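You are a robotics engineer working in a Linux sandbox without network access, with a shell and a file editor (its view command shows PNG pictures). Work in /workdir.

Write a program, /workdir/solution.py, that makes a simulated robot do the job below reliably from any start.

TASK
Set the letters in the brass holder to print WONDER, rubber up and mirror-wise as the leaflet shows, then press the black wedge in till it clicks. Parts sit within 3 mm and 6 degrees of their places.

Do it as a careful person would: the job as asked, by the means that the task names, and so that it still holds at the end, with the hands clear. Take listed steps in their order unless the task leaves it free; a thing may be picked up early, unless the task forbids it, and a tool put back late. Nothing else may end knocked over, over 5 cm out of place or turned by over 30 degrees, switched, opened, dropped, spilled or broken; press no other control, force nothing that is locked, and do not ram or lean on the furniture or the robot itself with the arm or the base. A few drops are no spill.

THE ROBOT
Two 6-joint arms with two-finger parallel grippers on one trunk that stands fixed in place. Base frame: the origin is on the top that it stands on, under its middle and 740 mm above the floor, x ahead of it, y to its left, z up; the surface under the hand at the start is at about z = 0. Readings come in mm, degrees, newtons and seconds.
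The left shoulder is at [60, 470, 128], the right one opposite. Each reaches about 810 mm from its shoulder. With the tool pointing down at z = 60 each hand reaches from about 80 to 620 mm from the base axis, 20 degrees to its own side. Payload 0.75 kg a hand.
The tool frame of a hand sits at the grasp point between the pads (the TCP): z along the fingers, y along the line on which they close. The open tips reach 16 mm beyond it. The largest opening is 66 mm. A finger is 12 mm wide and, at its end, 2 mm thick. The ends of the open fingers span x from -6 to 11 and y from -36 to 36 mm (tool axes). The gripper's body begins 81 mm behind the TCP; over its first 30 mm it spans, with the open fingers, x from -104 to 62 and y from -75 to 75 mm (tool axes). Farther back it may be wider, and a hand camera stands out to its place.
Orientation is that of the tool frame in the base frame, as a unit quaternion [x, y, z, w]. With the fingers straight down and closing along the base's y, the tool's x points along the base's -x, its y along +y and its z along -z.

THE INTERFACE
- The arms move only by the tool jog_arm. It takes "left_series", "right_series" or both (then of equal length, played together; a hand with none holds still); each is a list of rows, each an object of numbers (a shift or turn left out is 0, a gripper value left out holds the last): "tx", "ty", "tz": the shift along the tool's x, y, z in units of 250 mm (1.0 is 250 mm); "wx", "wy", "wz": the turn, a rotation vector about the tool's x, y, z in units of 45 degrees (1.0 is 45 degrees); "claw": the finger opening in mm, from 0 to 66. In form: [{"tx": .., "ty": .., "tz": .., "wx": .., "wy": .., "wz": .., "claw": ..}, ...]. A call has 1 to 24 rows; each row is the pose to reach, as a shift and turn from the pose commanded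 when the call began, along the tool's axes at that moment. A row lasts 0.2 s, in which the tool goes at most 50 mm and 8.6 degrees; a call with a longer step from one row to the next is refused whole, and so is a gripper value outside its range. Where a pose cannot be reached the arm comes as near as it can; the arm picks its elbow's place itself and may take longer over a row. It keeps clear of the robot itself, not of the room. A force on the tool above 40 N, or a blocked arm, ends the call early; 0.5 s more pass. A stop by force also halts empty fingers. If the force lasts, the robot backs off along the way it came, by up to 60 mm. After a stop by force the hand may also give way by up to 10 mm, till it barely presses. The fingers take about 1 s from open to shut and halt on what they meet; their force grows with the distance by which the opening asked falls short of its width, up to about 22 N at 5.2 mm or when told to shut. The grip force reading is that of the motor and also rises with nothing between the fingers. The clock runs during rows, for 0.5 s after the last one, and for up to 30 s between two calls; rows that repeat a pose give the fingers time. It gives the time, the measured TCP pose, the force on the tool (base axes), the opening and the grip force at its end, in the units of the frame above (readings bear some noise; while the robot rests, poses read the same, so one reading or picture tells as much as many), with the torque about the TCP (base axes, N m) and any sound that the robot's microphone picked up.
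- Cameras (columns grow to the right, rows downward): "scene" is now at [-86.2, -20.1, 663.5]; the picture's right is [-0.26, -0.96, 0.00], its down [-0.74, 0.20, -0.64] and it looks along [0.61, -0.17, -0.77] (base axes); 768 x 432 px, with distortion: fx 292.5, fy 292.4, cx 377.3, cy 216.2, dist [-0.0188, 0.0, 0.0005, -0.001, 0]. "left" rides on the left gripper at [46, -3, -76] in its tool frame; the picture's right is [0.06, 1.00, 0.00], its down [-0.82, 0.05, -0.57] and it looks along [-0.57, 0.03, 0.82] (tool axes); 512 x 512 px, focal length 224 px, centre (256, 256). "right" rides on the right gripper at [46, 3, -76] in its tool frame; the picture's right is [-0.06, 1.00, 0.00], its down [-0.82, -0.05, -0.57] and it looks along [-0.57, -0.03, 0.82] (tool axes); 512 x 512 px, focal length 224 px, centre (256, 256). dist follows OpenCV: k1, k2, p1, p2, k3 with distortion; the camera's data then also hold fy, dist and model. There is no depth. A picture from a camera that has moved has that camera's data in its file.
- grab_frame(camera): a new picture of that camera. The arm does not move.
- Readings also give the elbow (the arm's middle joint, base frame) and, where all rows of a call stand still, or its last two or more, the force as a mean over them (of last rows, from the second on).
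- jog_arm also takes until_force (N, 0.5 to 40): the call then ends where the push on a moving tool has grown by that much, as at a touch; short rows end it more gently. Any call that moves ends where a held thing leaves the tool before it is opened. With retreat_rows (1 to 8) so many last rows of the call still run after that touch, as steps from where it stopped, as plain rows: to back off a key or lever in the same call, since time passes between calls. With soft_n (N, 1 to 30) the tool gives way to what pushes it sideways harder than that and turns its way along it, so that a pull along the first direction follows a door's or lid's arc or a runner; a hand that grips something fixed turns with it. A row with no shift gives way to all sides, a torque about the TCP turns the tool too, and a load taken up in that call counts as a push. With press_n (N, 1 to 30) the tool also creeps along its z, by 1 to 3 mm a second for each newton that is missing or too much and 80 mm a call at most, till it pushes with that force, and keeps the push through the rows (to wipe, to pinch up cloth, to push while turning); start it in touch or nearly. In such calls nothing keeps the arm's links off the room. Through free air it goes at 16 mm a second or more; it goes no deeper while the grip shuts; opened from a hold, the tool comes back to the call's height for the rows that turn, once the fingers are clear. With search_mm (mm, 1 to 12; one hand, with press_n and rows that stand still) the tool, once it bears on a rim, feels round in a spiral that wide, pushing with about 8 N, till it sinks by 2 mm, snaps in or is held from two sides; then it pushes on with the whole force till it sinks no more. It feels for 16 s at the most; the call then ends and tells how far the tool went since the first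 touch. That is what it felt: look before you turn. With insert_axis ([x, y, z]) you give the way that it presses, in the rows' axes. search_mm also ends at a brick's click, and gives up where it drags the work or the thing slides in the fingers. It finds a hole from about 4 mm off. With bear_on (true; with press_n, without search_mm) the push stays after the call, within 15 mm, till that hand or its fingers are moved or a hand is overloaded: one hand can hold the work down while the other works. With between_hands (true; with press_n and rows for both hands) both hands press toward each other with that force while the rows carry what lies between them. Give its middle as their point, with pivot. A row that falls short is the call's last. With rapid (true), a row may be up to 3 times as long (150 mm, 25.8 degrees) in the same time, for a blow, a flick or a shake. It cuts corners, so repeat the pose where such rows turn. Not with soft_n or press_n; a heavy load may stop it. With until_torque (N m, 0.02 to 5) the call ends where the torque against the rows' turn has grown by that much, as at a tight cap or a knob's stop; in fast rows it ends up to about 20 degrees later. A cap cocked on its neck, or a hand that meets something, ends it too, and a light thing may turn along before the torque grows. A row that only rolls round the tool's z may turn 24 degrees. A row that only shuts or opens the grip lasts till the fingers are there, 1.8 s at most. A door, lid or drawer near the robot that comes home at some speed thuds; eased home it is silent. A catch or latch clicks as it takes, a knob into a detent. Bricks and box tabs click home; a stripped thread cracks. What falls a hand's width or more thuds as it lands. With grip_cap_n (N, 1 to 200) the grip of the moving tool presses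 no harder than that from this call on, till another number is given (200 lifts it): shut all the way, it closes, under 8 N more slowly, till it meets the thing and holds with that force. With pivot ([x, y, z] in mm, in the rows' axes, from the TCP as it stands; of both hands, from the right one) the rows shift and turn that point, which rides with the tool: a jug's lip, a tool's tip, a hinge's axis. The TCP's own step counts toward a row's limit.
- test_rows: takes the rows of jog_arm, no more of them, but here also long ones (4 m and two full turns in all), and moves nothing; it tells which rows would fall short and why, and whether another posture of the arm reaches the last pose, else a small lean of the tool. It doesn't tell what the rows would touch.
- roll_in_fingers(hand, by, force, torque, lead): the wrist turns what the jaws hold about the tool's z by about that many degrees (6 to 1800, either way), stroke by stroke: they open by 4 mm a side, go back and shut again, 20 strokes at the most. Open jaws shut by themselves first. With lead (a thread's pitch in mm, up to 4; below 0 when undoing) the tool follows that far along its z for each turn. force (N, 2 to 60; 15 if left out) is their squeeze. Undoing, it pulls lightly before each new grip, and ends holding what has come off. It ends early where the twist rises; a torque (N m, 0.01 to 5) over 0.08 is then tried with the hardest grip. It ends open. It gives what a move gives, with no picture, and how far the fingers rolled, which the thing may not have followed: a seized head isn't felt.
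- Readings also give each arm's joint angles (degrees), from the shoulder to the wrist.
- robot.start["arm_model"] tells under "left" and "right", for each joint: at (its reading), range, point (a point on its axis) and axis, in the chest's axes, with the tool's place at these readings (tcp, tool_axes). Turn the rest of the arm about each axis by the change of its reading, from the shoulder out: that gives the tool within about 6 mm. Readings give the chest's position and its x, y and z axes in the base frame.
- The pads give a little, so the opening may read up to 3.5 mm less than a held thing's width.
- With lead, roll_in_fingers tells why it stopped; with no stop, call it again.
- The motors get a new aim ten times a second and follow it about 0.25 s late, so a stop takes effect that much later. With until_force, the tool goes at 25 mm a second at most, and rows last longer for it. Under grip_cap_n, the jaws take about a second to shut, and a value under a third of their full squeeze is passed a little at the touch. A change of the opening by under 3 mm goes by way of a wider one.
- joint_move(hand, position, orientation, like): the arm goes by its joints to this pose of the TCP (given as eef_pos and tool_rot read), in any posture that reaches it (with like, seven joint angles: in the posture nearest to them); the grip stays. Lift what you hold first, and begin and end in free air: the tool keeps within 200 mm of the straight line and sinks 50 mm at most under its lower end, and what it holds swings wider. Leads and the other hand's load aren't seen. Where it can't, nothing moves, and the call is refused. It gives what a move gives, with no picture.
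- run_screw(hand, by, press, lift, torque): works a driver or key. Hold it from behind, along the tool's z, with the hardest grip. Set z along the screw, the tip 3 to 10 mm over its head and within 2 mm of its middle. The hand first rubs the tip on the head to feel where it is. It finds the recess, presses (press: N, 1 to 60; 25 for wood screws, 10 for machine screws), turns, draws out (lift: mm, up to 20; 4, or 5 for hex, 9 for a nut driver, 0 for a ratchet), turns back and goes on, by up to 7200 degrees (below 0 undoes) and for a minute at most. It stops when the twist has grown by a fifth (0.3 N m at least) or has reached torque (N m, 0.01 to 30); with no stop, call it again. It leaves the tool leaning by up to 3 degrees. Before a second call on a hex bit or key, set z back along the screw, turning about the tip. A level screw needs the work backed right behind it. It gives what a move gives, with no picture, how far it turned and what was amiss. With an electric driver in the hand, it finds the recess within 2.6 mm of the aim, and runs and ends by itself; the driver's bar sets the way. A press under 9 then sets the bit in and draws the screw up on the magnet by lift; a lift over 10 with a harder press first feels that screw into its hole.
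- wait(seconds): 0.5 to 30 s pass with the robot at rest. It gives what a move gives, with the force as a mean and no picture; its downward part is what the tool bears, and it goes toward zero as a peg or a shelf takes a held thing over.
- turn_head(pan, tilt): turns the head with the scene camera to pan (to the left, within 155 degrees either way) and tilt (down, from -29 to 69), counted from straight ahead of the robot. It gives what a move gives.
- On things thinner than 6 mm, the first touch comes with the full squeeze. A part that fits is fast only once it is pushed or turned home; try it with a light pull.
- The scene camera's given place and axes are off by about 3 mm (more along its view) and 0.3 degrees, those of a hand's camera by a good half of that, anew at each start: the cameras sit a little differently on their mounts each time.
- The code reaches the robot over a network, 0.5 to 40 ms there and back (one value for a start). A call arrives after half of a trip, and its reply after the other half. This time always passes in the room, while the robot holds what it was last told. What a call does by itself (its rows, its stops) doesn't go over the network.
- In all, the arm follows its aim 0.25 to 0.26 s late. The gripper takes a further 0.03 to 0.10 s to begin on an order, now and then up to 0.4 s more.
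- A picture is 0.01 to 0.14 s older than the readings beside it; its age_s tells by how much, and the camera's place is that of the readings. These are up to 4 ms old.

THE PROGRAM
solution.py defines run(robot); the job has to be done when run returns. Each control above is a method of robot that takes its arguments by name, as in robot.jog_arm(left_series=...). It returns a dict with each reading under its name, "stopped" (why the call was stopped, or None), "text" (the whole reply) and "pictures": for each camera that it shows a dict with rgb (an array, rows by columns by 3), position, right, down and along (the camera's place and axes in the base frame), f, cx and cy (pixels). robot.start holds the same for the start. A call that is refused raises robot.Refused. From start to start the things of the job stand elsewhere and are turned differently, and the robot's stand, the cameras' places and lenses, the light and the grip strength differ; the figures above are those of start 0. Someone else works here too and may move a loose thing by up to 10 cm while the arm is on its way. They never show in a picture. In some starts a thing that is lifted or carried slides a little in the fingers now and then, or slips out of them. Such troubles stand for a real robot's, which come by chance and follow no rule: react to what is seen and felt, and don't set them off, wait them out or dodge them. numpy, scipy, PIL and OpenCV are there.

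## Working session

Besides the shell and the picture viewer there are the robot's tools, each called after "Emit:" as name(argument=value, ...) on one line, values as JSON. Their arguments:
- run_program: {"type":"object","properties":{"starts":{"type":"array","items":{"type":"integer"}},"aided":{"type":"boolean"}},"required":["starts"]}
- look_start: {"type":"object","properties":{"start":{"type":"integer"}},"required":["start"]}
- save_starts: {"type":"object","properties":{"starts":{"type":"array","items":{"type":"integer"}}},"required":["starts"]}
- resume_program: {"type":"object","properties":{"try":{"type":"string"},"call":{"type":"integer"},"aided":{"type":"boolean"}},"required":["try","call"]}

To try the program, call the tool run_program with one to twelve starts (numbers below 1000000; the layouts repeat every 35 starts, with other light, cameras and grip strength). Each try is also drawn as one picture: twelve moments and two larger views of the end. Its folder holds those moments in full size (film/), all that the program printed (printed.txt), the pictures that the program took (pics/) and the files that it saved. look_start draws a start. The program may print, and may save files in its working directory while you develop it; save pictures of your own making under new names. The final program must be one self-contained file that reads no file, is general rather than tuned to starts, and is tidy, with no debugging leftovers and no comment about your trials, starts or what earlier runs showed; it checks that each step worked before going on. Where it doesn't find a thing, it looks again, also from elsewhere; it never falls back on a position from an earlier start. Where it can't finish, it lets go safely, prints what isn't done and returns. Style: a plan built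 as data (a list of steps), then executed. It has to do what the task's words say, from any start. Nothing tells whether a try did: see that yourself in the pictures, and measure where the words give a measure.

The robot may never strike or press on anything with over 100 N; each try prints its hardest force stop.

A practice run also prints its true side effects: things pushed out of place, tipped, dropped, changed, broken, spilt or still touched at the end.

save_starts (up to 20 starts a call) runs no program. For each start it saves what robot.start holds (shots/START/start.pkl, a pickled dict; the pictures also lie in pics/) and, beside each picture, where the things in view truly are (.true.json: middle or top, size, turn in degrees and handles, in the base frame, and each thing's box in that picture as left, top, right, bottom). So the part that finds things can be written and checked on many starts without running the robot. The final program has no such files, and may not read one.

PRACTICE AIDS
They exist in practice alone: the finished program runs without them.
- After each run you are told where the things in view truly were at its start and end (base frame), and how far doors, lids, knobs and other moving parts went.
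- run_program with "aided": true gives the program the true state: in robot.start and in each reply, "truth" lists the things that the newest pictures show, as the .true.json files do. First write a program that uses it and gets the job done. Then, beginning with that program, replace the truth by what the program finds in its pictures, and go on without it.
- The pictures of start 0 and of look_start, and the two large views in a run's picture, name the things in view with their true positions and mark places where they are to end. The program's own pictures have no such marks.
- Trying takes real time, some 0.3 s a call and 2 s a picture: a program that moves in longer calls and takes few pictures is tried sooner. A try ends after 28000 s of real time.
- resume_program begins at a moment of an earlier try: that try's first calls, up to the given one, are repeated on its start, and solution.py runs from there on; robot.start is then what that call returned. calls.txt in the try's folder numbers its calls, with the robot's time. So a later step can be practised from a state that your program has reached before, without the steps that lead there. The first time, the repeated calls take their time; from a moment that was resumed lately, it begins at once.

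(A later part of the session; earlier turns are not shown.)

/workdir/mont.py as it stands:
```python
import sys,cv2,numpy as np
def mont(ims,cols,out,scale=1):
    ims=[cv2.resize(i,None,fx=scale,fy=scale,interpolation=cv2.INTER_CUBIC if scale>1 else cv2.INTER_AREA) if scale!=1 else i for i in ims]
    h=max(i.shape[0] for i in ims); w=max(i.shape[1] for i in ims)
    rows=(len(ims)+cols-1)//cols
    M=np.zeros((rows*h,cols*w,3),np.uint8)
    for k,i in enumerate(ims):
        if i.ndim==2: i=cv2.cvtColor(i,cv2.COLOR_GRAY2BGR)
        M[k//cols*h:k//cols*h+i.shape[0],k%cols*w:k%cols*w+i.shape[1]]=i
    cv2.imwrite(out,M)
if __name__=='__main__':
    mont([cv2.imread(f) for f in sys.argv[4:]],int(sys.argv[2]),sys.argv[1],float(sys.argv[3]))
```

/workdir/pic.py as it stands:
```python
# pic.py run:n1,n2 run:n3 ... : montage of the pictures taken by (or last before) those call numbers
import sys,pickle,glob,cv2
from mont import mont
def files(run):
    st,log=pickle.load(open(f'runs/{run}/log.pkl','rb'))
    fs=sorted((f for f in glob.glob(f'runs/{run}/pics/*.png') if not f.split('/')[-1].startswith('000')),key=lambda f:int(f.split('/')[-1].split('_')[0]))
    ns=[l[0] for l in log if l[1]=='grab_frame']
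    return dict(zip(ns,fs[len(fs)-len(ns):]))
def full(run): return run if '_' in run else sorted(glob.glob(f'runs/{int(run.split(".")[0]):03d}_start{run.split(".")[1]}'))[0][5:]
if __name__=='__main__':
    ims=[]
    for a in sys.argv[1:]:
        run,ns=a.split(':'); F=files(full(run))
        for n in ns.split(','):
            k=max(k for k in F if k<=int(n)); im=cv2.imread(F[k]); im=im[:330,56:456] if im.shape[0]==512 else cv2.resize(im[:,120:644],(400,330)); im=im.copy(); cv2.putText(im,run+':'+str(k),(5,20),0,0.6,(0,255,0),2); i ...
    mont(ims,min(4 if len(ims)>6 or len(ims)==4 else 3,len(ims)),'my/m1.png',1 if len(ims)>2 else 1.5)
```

View /workdir/runs/038_start201/film.png

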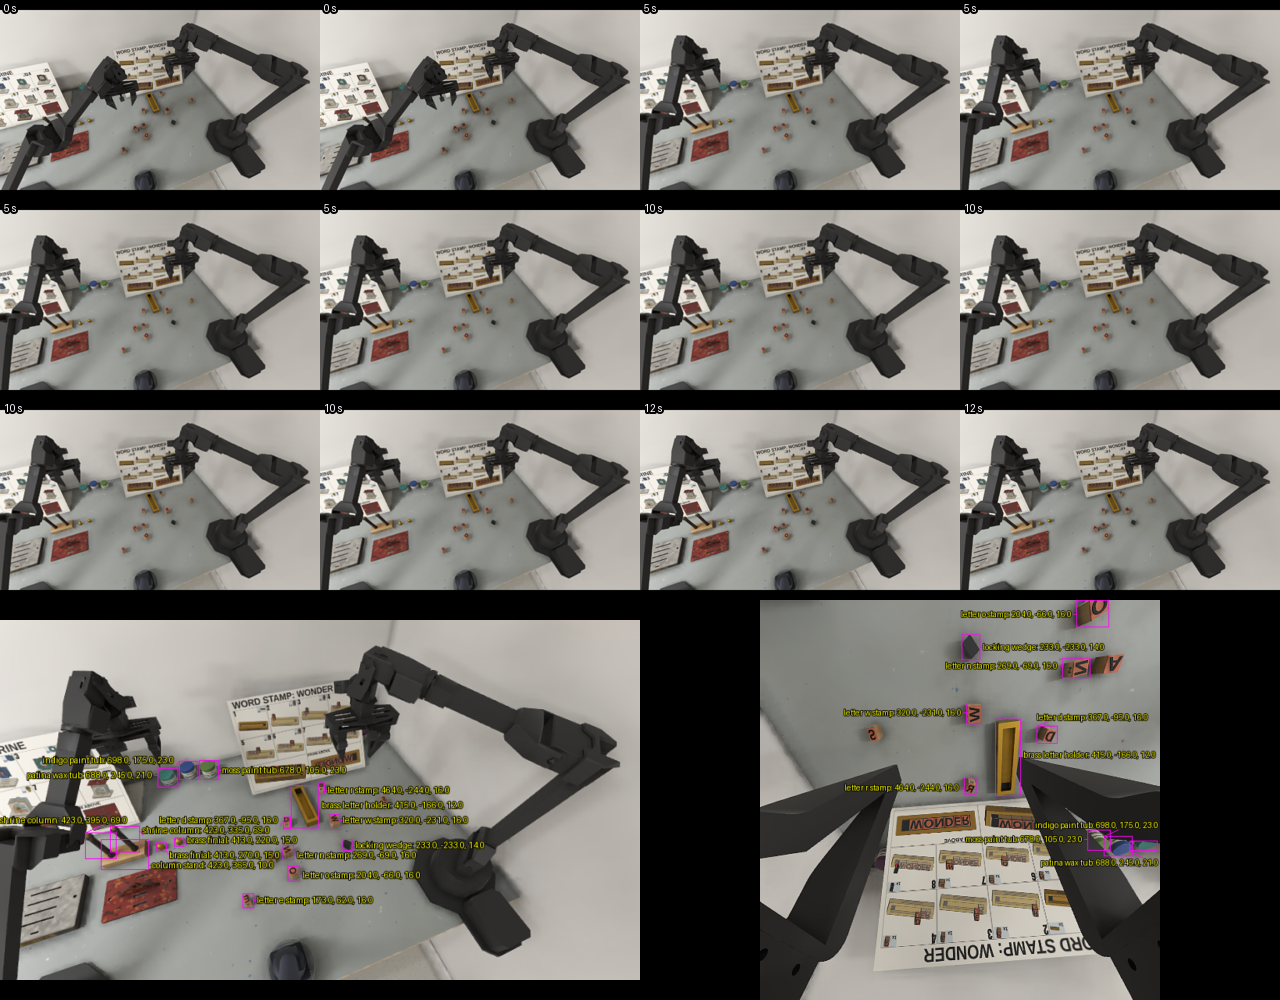

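```bash
cd /workdir && cat parts/p4.py
```

```text
# --------------------------------------------------------------------------------------- the room

BODY = np.array([[[-30, -75, -112], [30, 75, -81]], [[-106, -23, -135], [-30, 23, -81]],
                 [[30, -10, -90], [62, 10, -66]], [[-32, -32, -220], [32, 32, -112]]], float)
BODY += np.array([[-8], [8]])                    # boxes round the hand, with a margin
FIXED = np.array([(10, 0, z, 28) for z in range(0, 480, 30)]        # balls round the head's post
                 + [(*shoulder[:2], z, 62) for shoulder in SHOULDER.values() for z in (40, 110)]
                 + [(*shoulder[:2] + 82 * spin((0, 0, angle))[:2, 0], 3, 18)
                    for shoulder in SHOULDER.values() for angle in range(0, 360, 15)])
RIM_BALLS = np.array([(x, y, RIM - 5, 5) for x in range(-72, 73, 6) for y in (-15, 15)]
                     + [(x, y, RIM - 5, 5) for x in (-72, 72) for y in (-8, 0, 8)], float)
RASTER = np.array([(x, y, 16) for x in (90, 200, 310, 420) for y in range(-520, 200, 130)
                   if x > 200 or y > -300]       # where to search: a grid, and round the arm's foot
                  + [SHOULDER["right"] + spin((0, 0, angle)) @ (145, 0, -112)
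                     for angle in (-35, 5, 45, 85)])
LEAFLET_LEAN, LONGEST_SPAN = np.radians(36), 594.0
FINGERTIP = np.array([3.0, 0.0, 17.0])
FINGER_EDGES = np.array([[-6.2, 0, 4], [10.7, 0, 4], [-1.5, 0, 16], [8.2, 0, 18]])   # by the row
RESTS = (np.eye(4), turn(y=90), turn(x=90), turn(x=180))             # upright, then tumbled
NEAR_HOLDER = np.array([(x, y, z) for x in range(-104, 105, 2) for y in range(-50, 51, 2)
                        for z in ((30, 51) if abs(x) < 80 and abs(y) < 22 else (10,))])
SET_BALLS = np.array(list(itertools.product((-1, 1), (-6, 6), (17, GLYPH_TOP - 5))))
GRASPS = sorted((abs(pitch) / 12 + abs(along) / 2 + abs(skew) * 0.6, pitch, along, skew)
                for pitch in (0, 12, -12, 24, -24, 34, -36, -48)
                for along in (0, 4, -4) for skew in (0, 15, -15, 30, -30))
TRAVEL_HEIGHT, LOOK_HEIGHT, LAST_LOOK = 100.0, 75.0, 26.0    # the last two: over a grasp
WIDE = 56.0                                      # the opening that goes round a piece in any pose
DETOUR = 5.0                                     # the cost of putting a piece down on the way
Setting = namedtuple("Setting", "cost facing entry end")     # entry and end: along the holder


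def finger_boxes(opening):
    one = np.array([[[-4, 0, 6], [10, 5, 18]], [[-7, 0, -6], [13, 12, 6]],
                    [[-15, 0, -30], [16, 24, -6]], [[-20, 0, -81], [20, 40, -30]]], float)
    one[..., 1] += opening / 2
    return np.concatenate([one, np.sort(one * (1, -1, 1), axis=1)])


def to_wrist(hand, tool):
    return tool[:3, 3] - HAND_LENGTH * tool[:3, 2] - SHOULDER[hand]


def within_reach(hand, tool):
    """A pose drawn in toward the shoulder as far as the arm needs it."""
    wrist = to_wrist(hand, tool)
    part = np.sqrt((LONGEST_SPAN - 4) ** 2 - wrist[2] ** 2) / np.hypot(*wrist[:2])
    return shift(*wrist[:2] * min(part - 1, 0)) @ tool


def raised(hand, tool, height):
    """A pose higher up: back along the tool, but plumb among the things where the arm has room."""
    cramped = apart(tool, pose(SHOULDER[hand])) < 160
    plumb = 0 if cramped else np.clip(60 - tool[2, 3], 0, height)
    return shift(z=plumb) @ tool @ shift(z=(height - plumb) / tool[2, 2])


def lifted(hand, tool, height):
    return within_reach(hand, raised(hand, tool, height))


def to_polar(hand, tool):
    """A pose as bearing and distance from the shoulder, height, heading and lean."""
    x, y, z = tool[:3, 3] - SHOULDER[hand]
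    joints = joints_for(hand, tool)
    heading = np.degrees(np.arctan2(-tool[0, 1], tool[1, 1]))
    heading = joints[0] - joints[5] + wrap(heading - joints[0] + joints[5])
    lean = spin_of(inverse(turn(z=heading) @ DOWN) @ tool)
    return np.r_[np.degrees(np.arctan2(y, x)), np.hypot(x, y), z, heading, lean]


def sweep(hand, stops):
    """The poses of a sweep round the shoulder through polar stops."""
    tools = []
    for a, b in zip(stops, stops[1:]):
        length = np.linalg.norm((np.radians(b[0] - a[0]) * max(a[1], b[1]), *(b - a)[1:3]))
        count = 1 + int(max(length / 30, np.linalg.norm((b - a)[3:]) / 7))
        for bearing, distance, z, heading, *lean in np.linspace(a, b, count + 1)[1:]:
            position = SHOULDER[hand] + spin((0, 0, bearing)) @ (distance, 0, z)
            tools.append(pose(position) @ turn(z=heading) @ DOWN @ turn(*lean))
    return tools


def sweeps(hand, start, goal):
    """Ways from one pose to another: the direct one, then ways over the open middle."""
    ends = to_polar(hand, start), to_polar(hand, goal)
    yield sweep(hand, ends)
    for z, turning in itertools.product((5, 100), (0, 1)):
        hubs = []
        for bearing, _, _, heading, *_ in ends:
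            inward = np.clip(bearing, *sorted(-SIDE[hand] * np.array([20, 60])))
            hubs.append(np.r_[inward, 330, z, heading + turning * (inward - bearing), 0, 0, 0])
        yield sweep(hand, (ends[0], *hubs, ends[1]))


def pitch_of(tool):
    """How far a tool is turned from straight down about the line on which its fingers close."""
    return np.degrees(np.arctan2(tool[2, 0], -tool[2, 2]))


def grasp_width(name, hold):
    return np.ptp(SHAPES[name].corners @ hold[:3, 1])


def holds(name, piece):
    """The ways to take a piece from above, as (effort, the tool's pose in the piece's frame)."""
    corners = carry(piece, SHAPES[name].corners)
    x, y, _ = carry(piece, SHAPES[name].middle)
    z = corners[:, 2].min() + np.clip(np.ptp(corners[:, 2]) - 6, 11, 22)
    for effort, pitch, along, skew in GRASPS:
        for axis, side in itertools.product(np.argsort(abs(piece[2, :3]))[:2], (90, -90)):
            heading = np.degrees(np.arctan2(piece[1, axis], piece[0, axis])) + side + skew
            tip = upright(x, y, heading, z) @ shift(x=along) @ turn(y=pitch) @ DOWN @ shift(z=6)
            yield effort, inverse(piece) @ tip @ pose(-FINGERTIP)


def gripped(name, hold, opening):
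    """A hold after the fingers have centred the piece and, if they have shut so far, squared it."""
    middle, piece = SHAPES[name].middle, inverse(hold)
    square = turned(piece, righting(piece, axis=1), middle)
    if opening < grasp_width(name, inverse(square)) + 0.5:
        piece = square
    return inverse(shift(y=-carry(piece, middle)[1]) @ piece)


class Room:
    """What is known of the things on the table."""

    def __init__(self, arms):
        self.arms = arms
        self.wall, self.leaflet = -590.0, upright(430, -200, 0)      # taken as near, till seen
        self.holder = None
        self.row = []            # the pieces that are set
        self.slack = 0.0         # how far they stand from the holder's plain end
        self.pieces = {}         # the poses of the loose ones that have been told apart
        self.touched = set()     # the pieces that may have tumbled
        self.stopovers = []      # the pieces that have been put down on the way
        self.failed = []         # the hands and tool poses of grasps and looks that have failed
        self.spots = []          # where something small has been seen
        self.shades = []         # a raster over the table, what the head sees worst coming first

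    def on_table(self, points):
        """Whether points lie in the part of the table that belongs to this job."""
        x, y = points[..., 0], points[..., 1]
        behind_arm = (x < 150) & (y < -510)
        return ((carry(inverse(self.leaflet), points)[..., 0] < -4) & (np.hypot(x, y) > 70)
                & (x > -40) & (y > self.wall + 8) & (y < 235) & ~behind_arm)

    def in_holder(self, point, margin=0.0):
        if self.holder is None:
            return False
        x, y, _ = abs(carry(inverse(self.holder), point))
        return bool(x < HOLDER_LENGTH / 2 + margin and y < HOLDER_WIDTH / 2 + margin)

    def seat(self, name):
        return self.holder @ shift(slot(name) + self.slack, 0, FLOOR)

    def middle(self, name):
        return carry(self.pieces[name], SHAPES[name].middle)

    def map_bounds(self, view):
        """Find the dark foot of the side wall and the bright foot of the leaflet."""
        ys = np.arange(-700.0, -540.0)
        floor = np.stack(np.broadcast_arrays(np.arange(200.0, 460, 5)[:, None], ys, 0), -1)
        profile = np.median(view.sample(view.grey, floor), 0)
        self.wall = ys[np.argmax(gaussian_filter1d(profile, 14) - gaussian_filter1d(profile, 3))]
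        places = nudges(upright(0, -200, 0), range(360, 620, 3), [0], range(-12, 13))
        line = np.array([(x, y, 0, 1) for y in range(-150, 151, 10) for x in (-5, 5)])
        grey = view.sample(view.grey, np.einsum("nij,pj->npi", places[:, :3], line))
        step = np.minimum(grey[:, 1::2] - grey[:, ::2], 50).mean(1)
        self.leaflet = places[np.argmax(step - 0.05 * places[:, 0, 3])]

    def map_holder(self, view, table):
        """Find the holder, but not which way round it lies; tells whether it was found."""
        fits = []
        masks = [view.yellowness > BRASS] + [view.warmth > 0.3] * bool(self.row)
        for pixels in itertools.chain(*(view.blobs(table & mask, 80) for mask in masks)):
            (x, y), (a, b), yaw = cv2.minAreaRect(np.float32(view.drop(pixels, 15)[:, :2]))
            if max(a, b) > 65:
                places = nudges(upright(x, y, yaw + 90 * (b > a)), range(-52, 53, 4),
                                range(-9, 10, 3), range(-12, 13, 2))
                guess = view.best_outline(HOLDER, places)
                fits.append(view.fit(HOLDER, guess, (0.1, 0.1, 4, 6, 6, 0.5), (3, 2, 2)))
        fit = max(fits, key=lambda fit: fit.count, default=None)
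        if fit is None or fit.share < 0.4:
            return False
        if self.holder is None:
            self.holder = upright(*fit.pose[:2, 3], yaw_of(fit.pose))
        swing = wrap(yaw_of(fit.pose) - yaw_of(self.holder), 180)
        if apart(fit.pose, self.holder) > 12 or abs(swing) > 8:
            self.holder = upright(*fit.pose[:2, 3], yaw_of(self.holder) + swing)
        return True

    def survey(self, view):
        """Take stock from the head's picture; tells whether the holder is in it."""
        self.map_bounds(view)
        table = self.on_table(view.ground()) & (view.blind == 0)
        found = self.map_holder(view, table)
        for pixels in itertools.chain(*view.things(table & ~self.holder_mask(view), 12)):
            points = view.drop(pixels, 16)
            if np.ptp(points, axis=0).max() < 70:
                self.spots = self.spots_beyond(points.mean(0), 12) + [points.mean(0)]
        around = np.array(list(itertools.product(range(-60, 61, 10), range(-60, 61, 10), [0])))
        light = view.sample(view.grey, RASTER[:, None] + around).mean(1)
        self.shades = list(filter(self.on_table, RASTER[np.argsort(light)]))
        return found

    def holder_mask(self, view):
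        """The pixels that may show the holder and the row in it."""
        mask = np.zeros_like(view.blind)
        if self.holder is not None:
            margin = int(10 * view.focal[0] / np.linalg.norm((view.camera - self.holder)[:3, 3]))
            view.cover(mask, carry(self.holder, HOLDER.corners), margin)
            for name in self.row:
                view.cover(mask, carry(self.seat(name), SHAPES[name].corners), margin)
        return mask > 0

    def legibility(self, view, holder, blind):
        """How well the letters of the row read if the holder lies so; fair if none is in view."""
        matches = []
        for letter in self.row[:LETTERS]:
            seat = holder @ inverse(self.holder) @ self.seat(letter)
            if not view.hidden(view.project(carry(seat, TOPS[letter].corners)), blind).any():
                matches.append(view.reads(letter, seat))
        return np.mean(matches or 0.6)

    def read(self, view, tilt):
        """The loose stamps that stand in a hand's picture, as (letter, fit), the nearest first."""
        found = []
        for top, a, b in view.rubber_tops():
            point = carry(top, (0, 0, RUBBER_TOP))
            if self.on_table(point) and not self.in_holder(point) and view.shows(point):
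                found.append(view.read_stamp(top, a, b, tilt))
        return sorted((stamp for stamp in found if stamp and stamp[0] not in self.row),
                      key=lambda stamp: apart(stamp[1].pose, view.camera))

    def notice(self, view, tilt):
        """Note what a hand's picture shows, and strike out what has gone.

        Gives the patches of wood that are no standing stamp.
        """
        seen, known = {}, np.uint8(self.holder_mask(view))
        for letter, fit in self.read(view, tilt):
            seen[letter] = fit.pose
            view.cover(known, carry(fit.pose, SHAPES[letter].corners))
        warm, dark = view.things(self.on_table(view.ground()) & ((known | view.blind) == 0), 90)
        warm = [view.drop(pixels, 14).mean(0) for pixels in warm]
        spots = list(warm)
        wedge = self.spot_wedge(view, [view.drop(pixels, 16).mean(0) for pixels in dark], tilt)
        if wedge is not None:
            seen[WEDGE] = wedge
            spots.append(carry(wedge, SHAPES[WEDGE].middle))
        self.spots = [spot for spot in self.spots if not view.shows(spot, 20)]
        self.spots += [spot for spot in spots if view.shows(spot, 20)]
        for name in list(self.pieces):
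            point = self.middle(name)
            if view.shows(point, 20) and all(np.linalg.norm(point - spot) > 24 for spot in spots):
                self.forget(name)
        for name, place in seen.items():
            self.note(name, place)
        return warm

    def spot_wedge(self, view, spots, tilt):
        """The pose of the loose wedge where it was before, or at one of these dark spots."""
        known = WEDGE in self.pieces and view.shows(self.middle(WEDGE), 16)
        rests, least, fits = RESTS[:1], 0.7, []
        if WEDGE in self.touched:
            rests, least = RESTS, 0.6
            fits += [view.make_out(SHAPES[WEDGE], [self.pieces[WEDGE]], tilt, 0.7)] if known else []
        for spot in spots * (WEDGE not in self.row and not any(fits)):
            if view.shows(spot, 16):
                found = [view.make_out(SHAPES[WEDGE], lying(WEDGE, spot, [rest]), tilt, least)
                         for rest in rests]
                fits += found if any(found) else [
                    view.make_out(TOPS[WEDGE], lying(WEDGE, spot, rests[:1]), tilt, 0.8)]
        if known and not any(fits):
            fits.append(view.make_out(TOPS[WEDGE], [self.pieces[WEDGE]], tilt, 0.55))
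        core = 0.7 * SHAPES[WEDGE].corners + 0.3 * SHAPES[WEDGE].middle
        fits = [fit for fit in fits
                if fit and view.sample(view.warmth, carry(fit.pose, core)).mean() < 0.15]
        return max(fits, key=weight_of).pose if fits else None

    def traces(self, view, name):
        """For each point near the holder, how much of a stray piece a picture shows there."""
< truncated lines 284-288 >
... in self.pieces.items():
            view.cover(known, carry(place, SHAPES[other].corners))
        scale = view.focal[0] / np.linalg.norm((view.camera - self.holder)[:3, 3])
        stroke = np.ones((1 + 2 * int(3 * scale),) * 2)
        if name == WEDGE:
            black = (view.grey < BLACK + 15) & (view.warmth < 0.15)
            odd = cv2.morphologyEx(np.uint8(black), cv2.MORPH_OPEN, stroke)
        else:
            warm = (view.warmth > 0.3) & (view.redness > 0.05) & (view.yellowness < BRASS)
            wood = cv2.morphologyEx(np.uint8(warm & (view.redness < 0.2)), cv2.MORPH_OPEN, stroke)
            odd = cv2.morphologyEx(np.uint8(warm), cv2.MORPH_CLOSE, stroke)
            odd = odd * np.where(row > tops * wood, 0.3, 1)
        odd = cv2.GaussianBlur(np.float32(odd * (known == 0)), (0, 0), 6 * scale)
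        (x, y, z), end = NEAR_HOLDER.T, row_end(len(self.row)) + self.slack
        in_row = (self.slack - CHANNEL_END < x) & (x < end) & (abs(y) < DEPTH / 2 + 2)
        possible = np.where(z > FLOOR + GLYPH_TOP, x < end + 6, ~in_row)
        return possible * view.sample(odd, carry(self.holder, NEAR_HOLDER))

    def note(self, name, place):
        point = carry(place, SHAPES[name].middle)
        rotation = turn(*righting(place)) @ pose(rotation=place[:3, :3])
        self.pieces[name] = SHAPES[name].resting(rotation, *point[:2])

    def spots_beyond(self, point, distance):
        return [spot for spot in self.spots if np.hypot(*(spot - point)[:2]) > distance]

    def strangers(self):
        """The spots at which no known piece stands."""
        return [spot for spot in self.spots if not self.in_holder(spot, 6) and all(
            np.hypot(*(spot - self.middle(name))[:2]) > 26 for name in self.pieces)]

    def lose(self, name):
        """Count a piece among the unknown things again; it may have tumbled."""
        if name in self.pieces:
            point = self.middle(name)
            self.forget(name)
            self.spots.append(point)
        self.touched.add(name)

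    def forget(self, name):
        self.spots = self.spots_beyond(self.middle(name), 20)
        del self.pieces[name]

    def balls(self, without=None, holder=True):
        """Balls (x, y, z, radius) round all that stands about."""
        balls = [FIXED] + [[(*spot, 16)] for spot in self.strangers()]
        balls += [[(*self.middle(name), 16)] for name in self.pieces if name != without]
        if holder and self.holder is not None:
            balls.append(np.c_[carry(self.holder, RIM_BALLS[:, :3]), RIM_BALLS[:, 3]])
            for name in self.row:
                centres = carry(self.seat(name), SET_BALLS * (WIDTH[name] / 2 - 5, 1, 1))
                balls.append(np.c_[centres, np.full(len(centres), 5)])
        return np.vstack(balls)

    def clearance(self, hand, tool, opening, balls):
        """How many mm a pose is from touching something or from the arm's limits."""
        joints = joints_for(hand, tool)
        limits = (LONGEST_SPAN - np.linalg.norm(to_wrist(hand, tool)), joints[4] - 14,
                  3 * np.min((joints - JOINT_RANGE[0], JOINT_RANGE[1] - joints)) - 24)
        crook = SHOULDER[hand][1] + 300 * np.prod(np.sin(np.radians(joints[:2])))
        boxes = np.concatenate([BODY, finger_boxes(opening)])
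        local = carry(inverse(tool), balls[:, :3])[:, None]
        outside = np.maximum(np.maximum(boxes[:, 0] - local, local - boxes[:, 1]), 0)
        loose = (np.linalg.norm(outside, axis=-1) - balls[:, 3:]).min()
        corners = carry(tool, boxes[:, np.indices((2, 2, 2)).reshape(3, 8).T, range(3)])
        _, y, z = corners.reshape(-1, 3).T
        behind = carry(inverse(self.leaflet), corners)[..., 0].ravel()
        leaflet = z * np.sin(LEAFLET_LEAN) - behind * np.cos(LEAFLET_LEAN)
        other_job = np.minimum(np.maximum(235 - y, z - 60), np.maximum(275 - y, z - 145))
        return min(*limits, crook - self.wall - 42, loose, z.min(), y.min() - self.wall - 4,
                   leaflet.min(), other_job.min())

    def strain(self, hand, tools, opening, balls, leeway=4):
        """What it costs to bring the tool to these poses; infinite where it does not fit."""
        least = np.inf
        for tool in tools:
            least = min(least, self.clearance(hand, tool, opening, balls))
            if least < -leeway:
                return np.inf
        if not all(self.arms[hand].can_take(tool, min(5, 10 - leeway)) for tool in tools):
            return np.inf
        return max(0, 12 - least) / 8 + max(0, -least) * 2 + 0.5 * (hand == "left")

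    def ways(self, hand, goal, opening):
        """The ways to a goal that touch nothing, as (how much roomier they could be, poses)."""
        start, above = (lifted(hand, tool, max(0, TRAVEL_HEIGHT - tool[2, 3]))
                        for tool in (self.arms[hand].tool(), goal))
        balls = self.balls()
        enough = min(12, *(self.clearance(hand, tool, opening, balls) for tool in (start, above)))
        for tools in sweeps(hand, start, above):
            least = min(self.clearance(hand, tool, opening, balls) for tool in tools)
            if least > min(enough, 0) - 12:
                yield enough - least, [start, *tools, goal]

    def route(self, hand, goal, opening):
        """The poses of the first way to a goal that is roomy, or else of the roomiest."""
        ways = []
        for lack, tools in self.ways(hand, goal, opening):
            ways.append((lack + 100 * (not all(map(self.arms[hand].can_take, tools[1:-1]))), tools))
            if ways[-1][0] < 2:
                break
        if not ways:
            raise Trouble(f"the {hand} arm has no clear way")
        return min(ways, key=lambda way: way[0])[1]

    def viewpoint(self, arm, point, distance, headings=range(0, 360, 30), suits=None):
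        """A hand and a pose from which its camera has a point in the clear part of its picture.

        suits, if given, tells which directions from the point to the camera will do.
        """
        balls, options, least, best = self.balls(), [], np.inf, None
        for hand, heading, pitch, aside in itertools.product(SIDE, headings, (0, 18, -18, -34),
                                                             (0, 60, -60)):
            tool = (pose(point) @ turn(z=heading) @ turn(y=pitch) @ DOWN
                    @ shift(0.09 * distance - 46, aside, 76 - distance))
            rolling = abs(joints_for(hand, tool)[5] - arm.joints()[5]) / 150
            effort = abs(pitch) / 12 + abs(aside) / 40 + (rolling if hand == arm.hand else 3)
            if not suits or suits(direction(point, tool @ self.arms[hand].mount)):
                options.append((effort + self.bad_luck(hand, tool), hand, tool))
        for effort, hand, tool in sorted(options, key=lambda option: option[0]):
            cost = effort + (self.strain(hand, [tool], 60, balls) if effort < least else 0)
            if cost < least and any(self.ways(hand, tool, 60)):
                least, best = cost, (hand, tool)
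        return best

    def table_strain(self, hand, name, piece, hold, leeway=4):
        tools = [piece @ hold, *(lifted(hand, piece @ hold, z) for z in (LAST_LOOK, LOOK_HEIGHT))]
        return self.strain(hand, tools, grasp_width(name, hold) + 13, self.balls(name), leeway)

    def setting(self, hand, name, hold, leeway=0):
        """The best way to set a piece that is held so, if there is one.

        Where the plain end is hard to get at, the row stays short of it until later pieces push it.
        """
        if (abs(hold[1, 1]) < 0.99 or hold[2, 2] > -0.75
                or carry(hold, FINGERTIP)[2] < RIM - FLOOR + 1.5):
            return None
        balls, best = self.balls(without=name, holder=False), Setting(np.inf, None, 0, 0)
        most = min(most_slack(name), self.slack if self.row else np.inf)
        for slack, half in itertools.product(np.unique(np.minimum(range(0, 100, 15), most)),
                                             range(1 + (name in TWO_WAY))):
            end = slot(name) + slack
            entry = slot(name) + GAP + (self.slack if self.row else slack)
            cost, facing = slack / 25, turn(z=180 * half)
            if name == WEDGE:
                entry = end = slot(name) + self.slack / 2
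            if name == WEDGE or self.row and self.slack - slack > 5:
                overhang = -carry(facing @ hold, FINGER_EDGES)[:, 0].min() - WIDTH[name] / 2
                cost += 2 * max(0, overhang + 2.5)       # the piece should meet the row, no finger
            if cost < best.cost:
                tools = [self.holder @ shift(x, 0, FLOOR + z) @ facing @ hold
                         for x, z in ((end, 0), (entry, 0), (entry, 36))]
                tools.append(lifted(hand, tools[0], 55))
                stretch = max(np.linalg.norm(to_wrist(hand, tool)) for tool in tools[:2]) - 545
                cost += max(0, stretch) / 10 + self.strain(hand, tools, DEPTH + 10, balls, leeway)
                if cost < best.cost:
                    best = Setting(cost, facing, entry, end)
        return best if best.cost < np.inf else None

    def free_places(self, name):
        """Roomy places on the table, the handiest first."""
        balls = self.balls(without=name)
        places = np.array([(x, y, 16) for x in range(110, 450, 30) for y in range(-390, 160, 30)
                           if np.hypot(x - 60, abs(y) - 470) > 225])
        room = (np.linalg.norm(places[:, None] - balls[:, :3], axis=-1) - balls[:, 3]).min(1)
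        room = np.minimum(room, -carry(inverse(self.leaflet), places)[:, 0] - 30)
        cost = np.linalg.norm(places - (280, -100, 16), axis=1) - 4 * np.minimum(room, 65)
        return places[np.argsort(cost)][room[np.argsort(cost)] > 28]

    def best_setters(self, name):
        """The few hands and holds that take and set a piece most easily, as (cost, hand, hold)."""
        ways, least = [], np.inf
        for effort, hold in itertools.takewhile(lambda way: 2 * way[0] < least + 2.5,
                                                holds(name, np.eye(4))):
            for hand in SIDE:
                if setting := self.setting(hand, name, hold):
                    ways.append((2 * effort + setting.cost, hand, hold))
                    least = min(least, ways[-1][0])
        return sorted((way for way in ways if way[0] < least + 2.5), key=lambda way: way[0])

    def stopover(self, hand, name, hold, piece):
        """A pose on the table from which a piece that is held so is nearer to being set."""
        rests = [piece @ turn(*hold[:3, 1] * angle) for angle in (0, 90, -90)]
        rests = [pose(rotation=spin(righting(rest)) @ rest[:3, :3]) for rest in rests]
        rest = min(rests, key=lambda rest: lean_of(rest) + 1000 * (abs(pitch_of(rest @ hold)) > 64))
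        pitch = pitch_of(rest @ hold)            # what the wrist can't turn, the piece tips back
        rest = rest @ turn(*hold[:3, 1] * (np.clip(pitch, -52, 38) - pitch))
        z = max(0, 7 - carry(SHAPES[name].resting(rest, 0, 0) @ hold, FINGERTIP)[2])
        setters = self.best_setters(name) if lean_of(rest) < 45 else []
        opening, least, best = self.arms[hand].value("grip_width"), np.inf, None
        for x, y, _ in self.free_places(name):
            for yaw in range(0, 360, 30):
                goal = SHAPES[name].resting(turn(z=yaw) @ rest, x, y, z)
                if (cost := self.table_strain(hand, name, goal, hold)) < least:
                    flat = turned(goal, righting(goal), (0, 0, 0))
                    onward = (way[0] - setters[0][0] + self.table_strain(way[1], name, flat, way[2])
                              for way in setters)
                    cost += min(*onward, 4 * DETOUR) if setters else 0
                    above = lifted(hand, goal @ hold, 45)
                    if cost < least and any(self.ways(hand, above, opening)):
                        least, best = cost, goal
            if least < 1.6:
                break
        return best

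    def bad_luck(self, hand, tool):
        """What it costs to try a grasp or a look that is much like those that have failed."""
        return 2 * DETOUR * sum(np.linalg.norm((tool - failed)[:3, 3]) < 22
                                and angle_between(tool, failed) < 19
                                for other, failed in self.failed if other == hand)

    def best_grab(self, name, point):
        """A hand, a stand-in for the piece's pose and a hold, to close on what is at a point."""
        balls, least, best = self.balls(), np.inf, None
        for higher, hand in itertools.product((0, 3), SIDE):
            piece = upright(*point[:2], yaw_of(self.holder), point[2] - 20 + higher)
            for effort, hold in itertools.takewhile(lambda way: way[0] < least, holds(name, piece)):
                tool = piece @ hold
                cost = effort + higher / 2 + self.bad_luck(hand, tool)
                if cost < least and all(self.clearance(hand, tool, opening, balls) > 2
                                        for opening in (14, 35)):
                    above = lifted(hand, tool, LOOK_HEIGHT)
                    cost += self.strain(hand, [tool, lifted(hand, tool, 20), above], WIDE, balls, 0)
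                    if cost < least and any(self.ways(hand, above, WIDE)):
                        least, best = cost, (hand, piece, hold)
        return best

    def best_pick(self, name, piece):
        """The cheapest hand and hold to pick a piece up with, and whether they can set it."""
        least, best, setters = np.inf, None, self.best_setters(name)
        detour = DETOUR * (1 + self.stopovers.count(name)) + (setters[0][0] if setters else 0)
        for effort, hold in itertools.takewhile(lambda way: way[0] < least, holds(name, piece)):
            for hand in SIDE:
                cost = effort + self.bad_luck(hand, piece @ hold)
                if cost < least:
                    cost += self.table_strain(hand, name, piece, hold)
                if cost < least:
                    onward = detour * (1 if lean_of(piece) < 45 else 2 - self.rights(piece, hold))
                    setting = lean_of(piece) < 45 and self.setting(hand, name, hold)
                    direct = bool(setting) and effort + setting.cost < onward
                    cost += effort + setting.cost if direct else onward
                    above = lifted(hand, piece @ hold, LOOK_HEIGHT)
                    if cost < least and any(self.ways(hand, above, grasp_width(name, hold) + 13)):
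                        least, best = cost, (hand, hold, direct)
        return best

    @staticmethod
    def rights(piece, hold):
        """Whether a quarter turn of the wrist brings a tumbled piece nearer to standing."""
        rests = (piece @ turn(*hold[:3, 1] * angle) for angle in (90, -90))
        return any(lean_of(rest) < lean_of(piece) - 45 and abs(pitch_of(rest @ hold)) < 57
                   for rest in rests)
```

Emit:
save_starts(starts=[201])

```text
shots/201: start.pkl, pics/000_scene.true.json, pics/000_right.true.json, pics/000_left.true.json
```

View /workdir/runs/038_start201/film/02_5s.png

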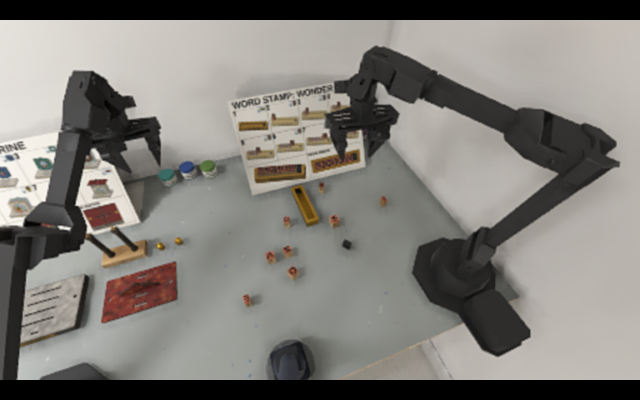

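```bash
cd /workdir && cat harness.py; cat off.py
```

```text
# ======================= DEV HARNESS =======================
import os, sys, pickle, time, traceback
np.set_printoptions(suppress=True, precision=1, linewidth=200)
NAMES={c:f'letter {c.lower()} stamp' for c in 'WONDERAS'}; NAMES['wedge']='locking wedge'; NAMES['holder']='brass letter holder'
class Logged:
    def __init__(s,r): s.r=r; s.start=r.start; s.Refused=r.Refused; s.log=[]; s.n=0; s.last=r.start; s.truth={}; s.hook=None; s.take(r.start)
    def take(s,out):
        for t in out.get('truth') or []: s.truth[t['name']]=t
    def __getattr__(s,name):
        def f(**k):
            if s.hook: s.hook(name,k)
            out=getattr(s.r,name)(**k); s.n+=1
            if name=='grab_frame': say('  pic',max(os.listdir('pics'),key=lambda f:int(f.split('_')[0])) if os.path.isdir('pics') else '') if 0 else None
            if 'clock' in out: s.last=out
            if name=='grab_frame': s.take(out)
            if name!='test_rows' and 'short' in out['text']: say('SHORT',[l for l in out['text'].splitlines() if 'short' in l])
            if 'leant' in out['text']: say('LEANT',[l for l in out['text'].splitlines() if 'leant' in l])
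            if out.get('heard'): say('HEARD',out['heard'],out.get('right_force'),out.get('left_force'))
            if out.get('stopped'): say('STOP',out['stopped'])
            s.log.append((s.n,name,k,{a:b for a,b in out.items() if a!='pictures'})); return out
        return f
R=None; OUT=None; DEPTHS=[0]
def say(*a): print('%3d %5.0f'%(R.n,R.last['clock']),' '*DEPTHS[0],*a,file=OUT,flush=True)
def tpose(name):
    t=R.truth.get(NAMES[name]); return t and upright(*t['centre'][:2],t['yaw'],t['foot_top_z'][0])
def trel(name):
    h,p=tpose('holder'),tpose(name)
    if h is None or p is None: return ''
    return 'TRUE %s dxyz %s yaw %.0f tilt %s'%(name,carry(inverse(h),p[:3,3])-(slot(name),0,0),wrap(yaw_of(p)-yaw_of(h),180 if name in TWO_WAY else 360),R.truth[NAMES[name]]['tilt'])
def desc(m): return '%s %s'%(m[:3,3],spin_of(m))
def trace(cls,name,after=None,before=None):
    f=getattr(cls,name)
    def g(s,*a,**k):
        if before: say(name,before(s,*a,**k))
        DEPTHS[0]+=bool(before)
        try: r=f(s,*a,**k)
        except Trouble as t:
            if before: say('!!',name,t)
            raise
        finally: DEPTHS[0]-=bool(before)
        if after: say(name,'->',after(s,r,*a,**k))
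        return r
    setattr(cls,name,g); return g
def pieces(j): return ' '.join('%s(%d,%d,%d%s)'%(n,p[0,3],p[1,3],yaw_of(p),',L%d'%lean_of(p) if lean_of(p)>5 else '') for n,p in j.room.pieces.items())+' strangers '+str([tuple(np.int32(s[:2]).tolist()) for s in j.room.strangers()])
def rel(j): 
    if not j.held: return desc(j.room.holder)
    m=inverse(j.room.holder)@j.arm.tool()@inverse(j.hold); return 'piece %s %s'%(m[:3,3]-(slot(j.held),0,0),spin_of(m))
def install():
    trace(Job,'pick',before=lambda j,n:n,after=lambda j,r,n:'%s %s w %.1f direct %d hold %s'%(j.held,j.arm.hand,j.arm.value('grip_width'),j.direct,j.held and '%s pitch %.0f'%(j.hold[:3,3],pitch_of(j.hold))))
    trace(Job,'put_down',before=lambda j:j.held,after=lambda j,r:pieces(j))
    trace(Job,'insert',before=lambda j,s:'%s cost %.1f slack %.0f entry %.0f'%(j.held,s.cost,s.end-slot(j.held),s.entry-slot(j.held)))
    trace(Job,'survey',after=lambda j,r:pieces(j)+' H '+desc(j.room.holder))
    trace(Job,'study',after=lambda j,r:pieces(j)+' off '+str(j.arm.offsets))
    trace(Job,'sight_piece',after=lambda j,r,v,n,g:desc(r)+' true '+(desc(tpose(n)) if tpose(n) is not None else ''))
    trace(Job,'sight_holder',after=lambda j,r,*a:rel(j)+' '+(trel(j.held) if j.held else ''))
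    trace(Job,'check_row',after=lambda j,r:'slack %.1f '%j.room.slack+trel(j.room.row[-1]))
    trace(Job,'recover',before=lambda j:'')
    f=View.fit
    def fit(s,shape,guess,spread,*a,**k):
        r=f(s,shape,guess,spread,*a,**k); c=sys._getframe(1).f_code.co_name
        if c in('sight_holder','sight_piece') and r.share<0.8 or c=='make_out' and r.share>0.6 and shape is not SHAPES[WEDGE]: say('  fit',c,'%.2f n%d a%d'%r[1:4],desc(inverse(guess)@r.pose))
        return r
    View.fit=fit
    def recorded(name):
        f=getattr(Job,name)
        def g(s,v,*a,**k):
            r=s.room; REC.append((R.n,name,a,k,dict(camera=v.camera,tool=v.tool,held=s.held,hold=s.hold,holder=r.holder,row=list(r.row),slack=r.slack,tilt=s.arm.tilt_doubt())))
            return f(s,v,*a,**k)
        setattr(Job,name,g)
    for n in ('sight_hold','sight_holder','sight_piece'): recorded(n)
    sh=Job.sight_hold
    def sight_hold(s,v,**k):
        h=s.hold; ok=sh(s,v,**k); d=h@inverse(s.hold)
        if not ok: say('  HOLD UNSURE',k)
        if np.linalg.norm(d[:3,3])>1.5 or angle_between(h,s.hold)>2: say('  SLID',desc(d),k)
        return ok
    Job.sight_hold=sight_hold
    p=Arm.push
    def push(s,*goals):
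        try: p(s,*goals)
        finally:
            j=JOB[0]; say('  push',rel(j) if j.held else (inverse(j.room.holder)@s.tool())[:3,3],'F',j.room.holder[:3,:3].T@s.value('force'),'w',s.value('grip_width'))
    Arm.push=push
    st=Arm.settle
    def settle(s,goal,within,tries):
        n=R.n; d=st(s,goal,within,tries)
        if d>within: say('  settle left %.1f of %.1f after %d'%(d,within,R.n-n))
        return d
    Arm.settle=settle
    ro=Room.route
    def route(s,hand,goal,opening):
        t=ro(s,hand,goal,opening); b=s.balls(); c=[s.clearance(hand,x,opening,b) for x in t[:-1]]
        if min(c)<min(0,c[0],c[-1])-2: say('  TIGHT route %.0f ends %.0f %.0f'%(min(c),c[0],c[-1]))
        return t
    Room.route=route
    i=Job.__init__
    def init(s,r): i(s,r); JOB.append(s)
    Job.__init__=init
JOB=[]; REC=[]
_run=run
def run(robot):
    global R,OUT
    R=Logged(robot); OUT=open('res.txt','w'); install()
    if 'sabotage' in globals(): sabotage(R)
    t=time.process_time()
    try: _run(R)
    finally:
        pickle.dump((R.start,R.log),open('log.pkl','wb')); pickle.dump(REC,open('rec.pkl','wb'))
        print('calls',R.n,'clock',R.last['clock'],'cpu %.0f'%(time.process_time()-t))
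def hrel(name):
    h,t=tpose('holder'),R.truth.get(NAMES[name])
    return '' if h is None or t is None else 'TRUE in holder %s tilt %s'%(carry(inverse(h),t['centre']),t['tilt'])
_install=install
def install():
    _install()
    trace(Job,'grab',before=lambda j,n,p:'%s at %s %s'%(n,carry(inverse(j.room.holder),p),hrel(n)))
    trace(Job,'take',after=lambda j,r,n,*a:'%s %s w %.1f'%(n,r,j.arm.value('grip_width')))
    trace(Job,'search_holder',before=lambda j,n:n,after=lambda j,r,n:hrel(n))
    trace(Job,'view_wedge',after=lambda j,r:'lean %.0f %s %s'%(lean_of(j.room.pieces[WEDGE]),desc(j.room.pieces[WEDGE]),R.truth.get(NAMES[WEDGE]) and [R.truth[NAMES[WEDGE]][k] for k in ('centre','tilt','yaw')]))
    tr=Room.traces
    def traces(r,v,name):
        REC.append((R.n,'stray',(name,),{},dict(camera=v.camera,tool=v.tool,holder=r.holder,row=list(r.row),slack=r.slack,pieces=dict(r.pieces),tilt=1)))
        return tr(r,v,name)
    Room.traces=traces
# offline helpers: rebuild views of a logged run
import sys,pickle,re,time,json,cv2; sys.path.insert(0,'/workdir')
from core import *
from pic import files,full
from mont import mont
np.set_printoptions(suppress=True,precision=1,linewidth=200)
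class Run:
    def __init__(s,run):
        s.run=run=full(run); s.F=files(run); s.start,s.log=pickle.load(open(f'runs/{run}/log.pkl','rb')); s.Refused=Exception
        s.arms={h:Arm(s,h,[]) for h in SIDE}; s.lines=open(f'runs/{run}/res.txt').read().splitlines()
        for h in SIDE:
            n=[n for n in s.F if h in s.F[n]][0]; s.at(n); s.arms[h].calibrate()
    def at(s,n):
        f=s.F[n]; j=json.load(open(f.replace('.png','.json'))); j['rgb']=cv2.imread(f)[...,::-1].copy(); s.p=j
        rep=[l[3] for l in s.log if l[0]<n and 'clock' in l[3] and 'right_eef_pos' in l[3]]
        for a in s.arms.values(): a.reply=rep[-1] if rep else s.start
        s.hand='left' if 'left' in f else 'right'
    def grab_frame(s,camera): return {'pictures':{camera:s.p}}
    def view(s,n):
        s.at(n); return s.arms[s.hand].look()
    def truth(s,n):
        return {t['name']:t for t in [l for l in s.log if l[0]==n][0][3].get('truth') or []}
def overlay(v,shape,place,blind=None,brass=False,box=(200,140,310,280),k=3,label=''):
    x0,y0,x1,y1=box
    im=cv2.resize(np.uint8(np.clip(v.rgb[y0:y1,x0:x1,::-1],0,255)),None,fx=k,fy=k,interpolation=cv2.INTER_CUBIC)
    pts,ways,ch=v.edge_points(shape,place,blind)
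    if len(pts):
        e,o,c=v.find_edges(place,pts,ways,ch,2,brass)
        for p,q,ok in zip(v.project(carry(place,pts)),e,c):
            cv2.circle(im,tuple(np.int32((p-(x0,y0)+.5)*k)),2,(0,255,0) if ok and np.linalg.norm(p-q)<1 else (0,0,255),-1)
    cv2.putText(im,label,(5,20),0,0.6,(255,0,0),2); return im
```

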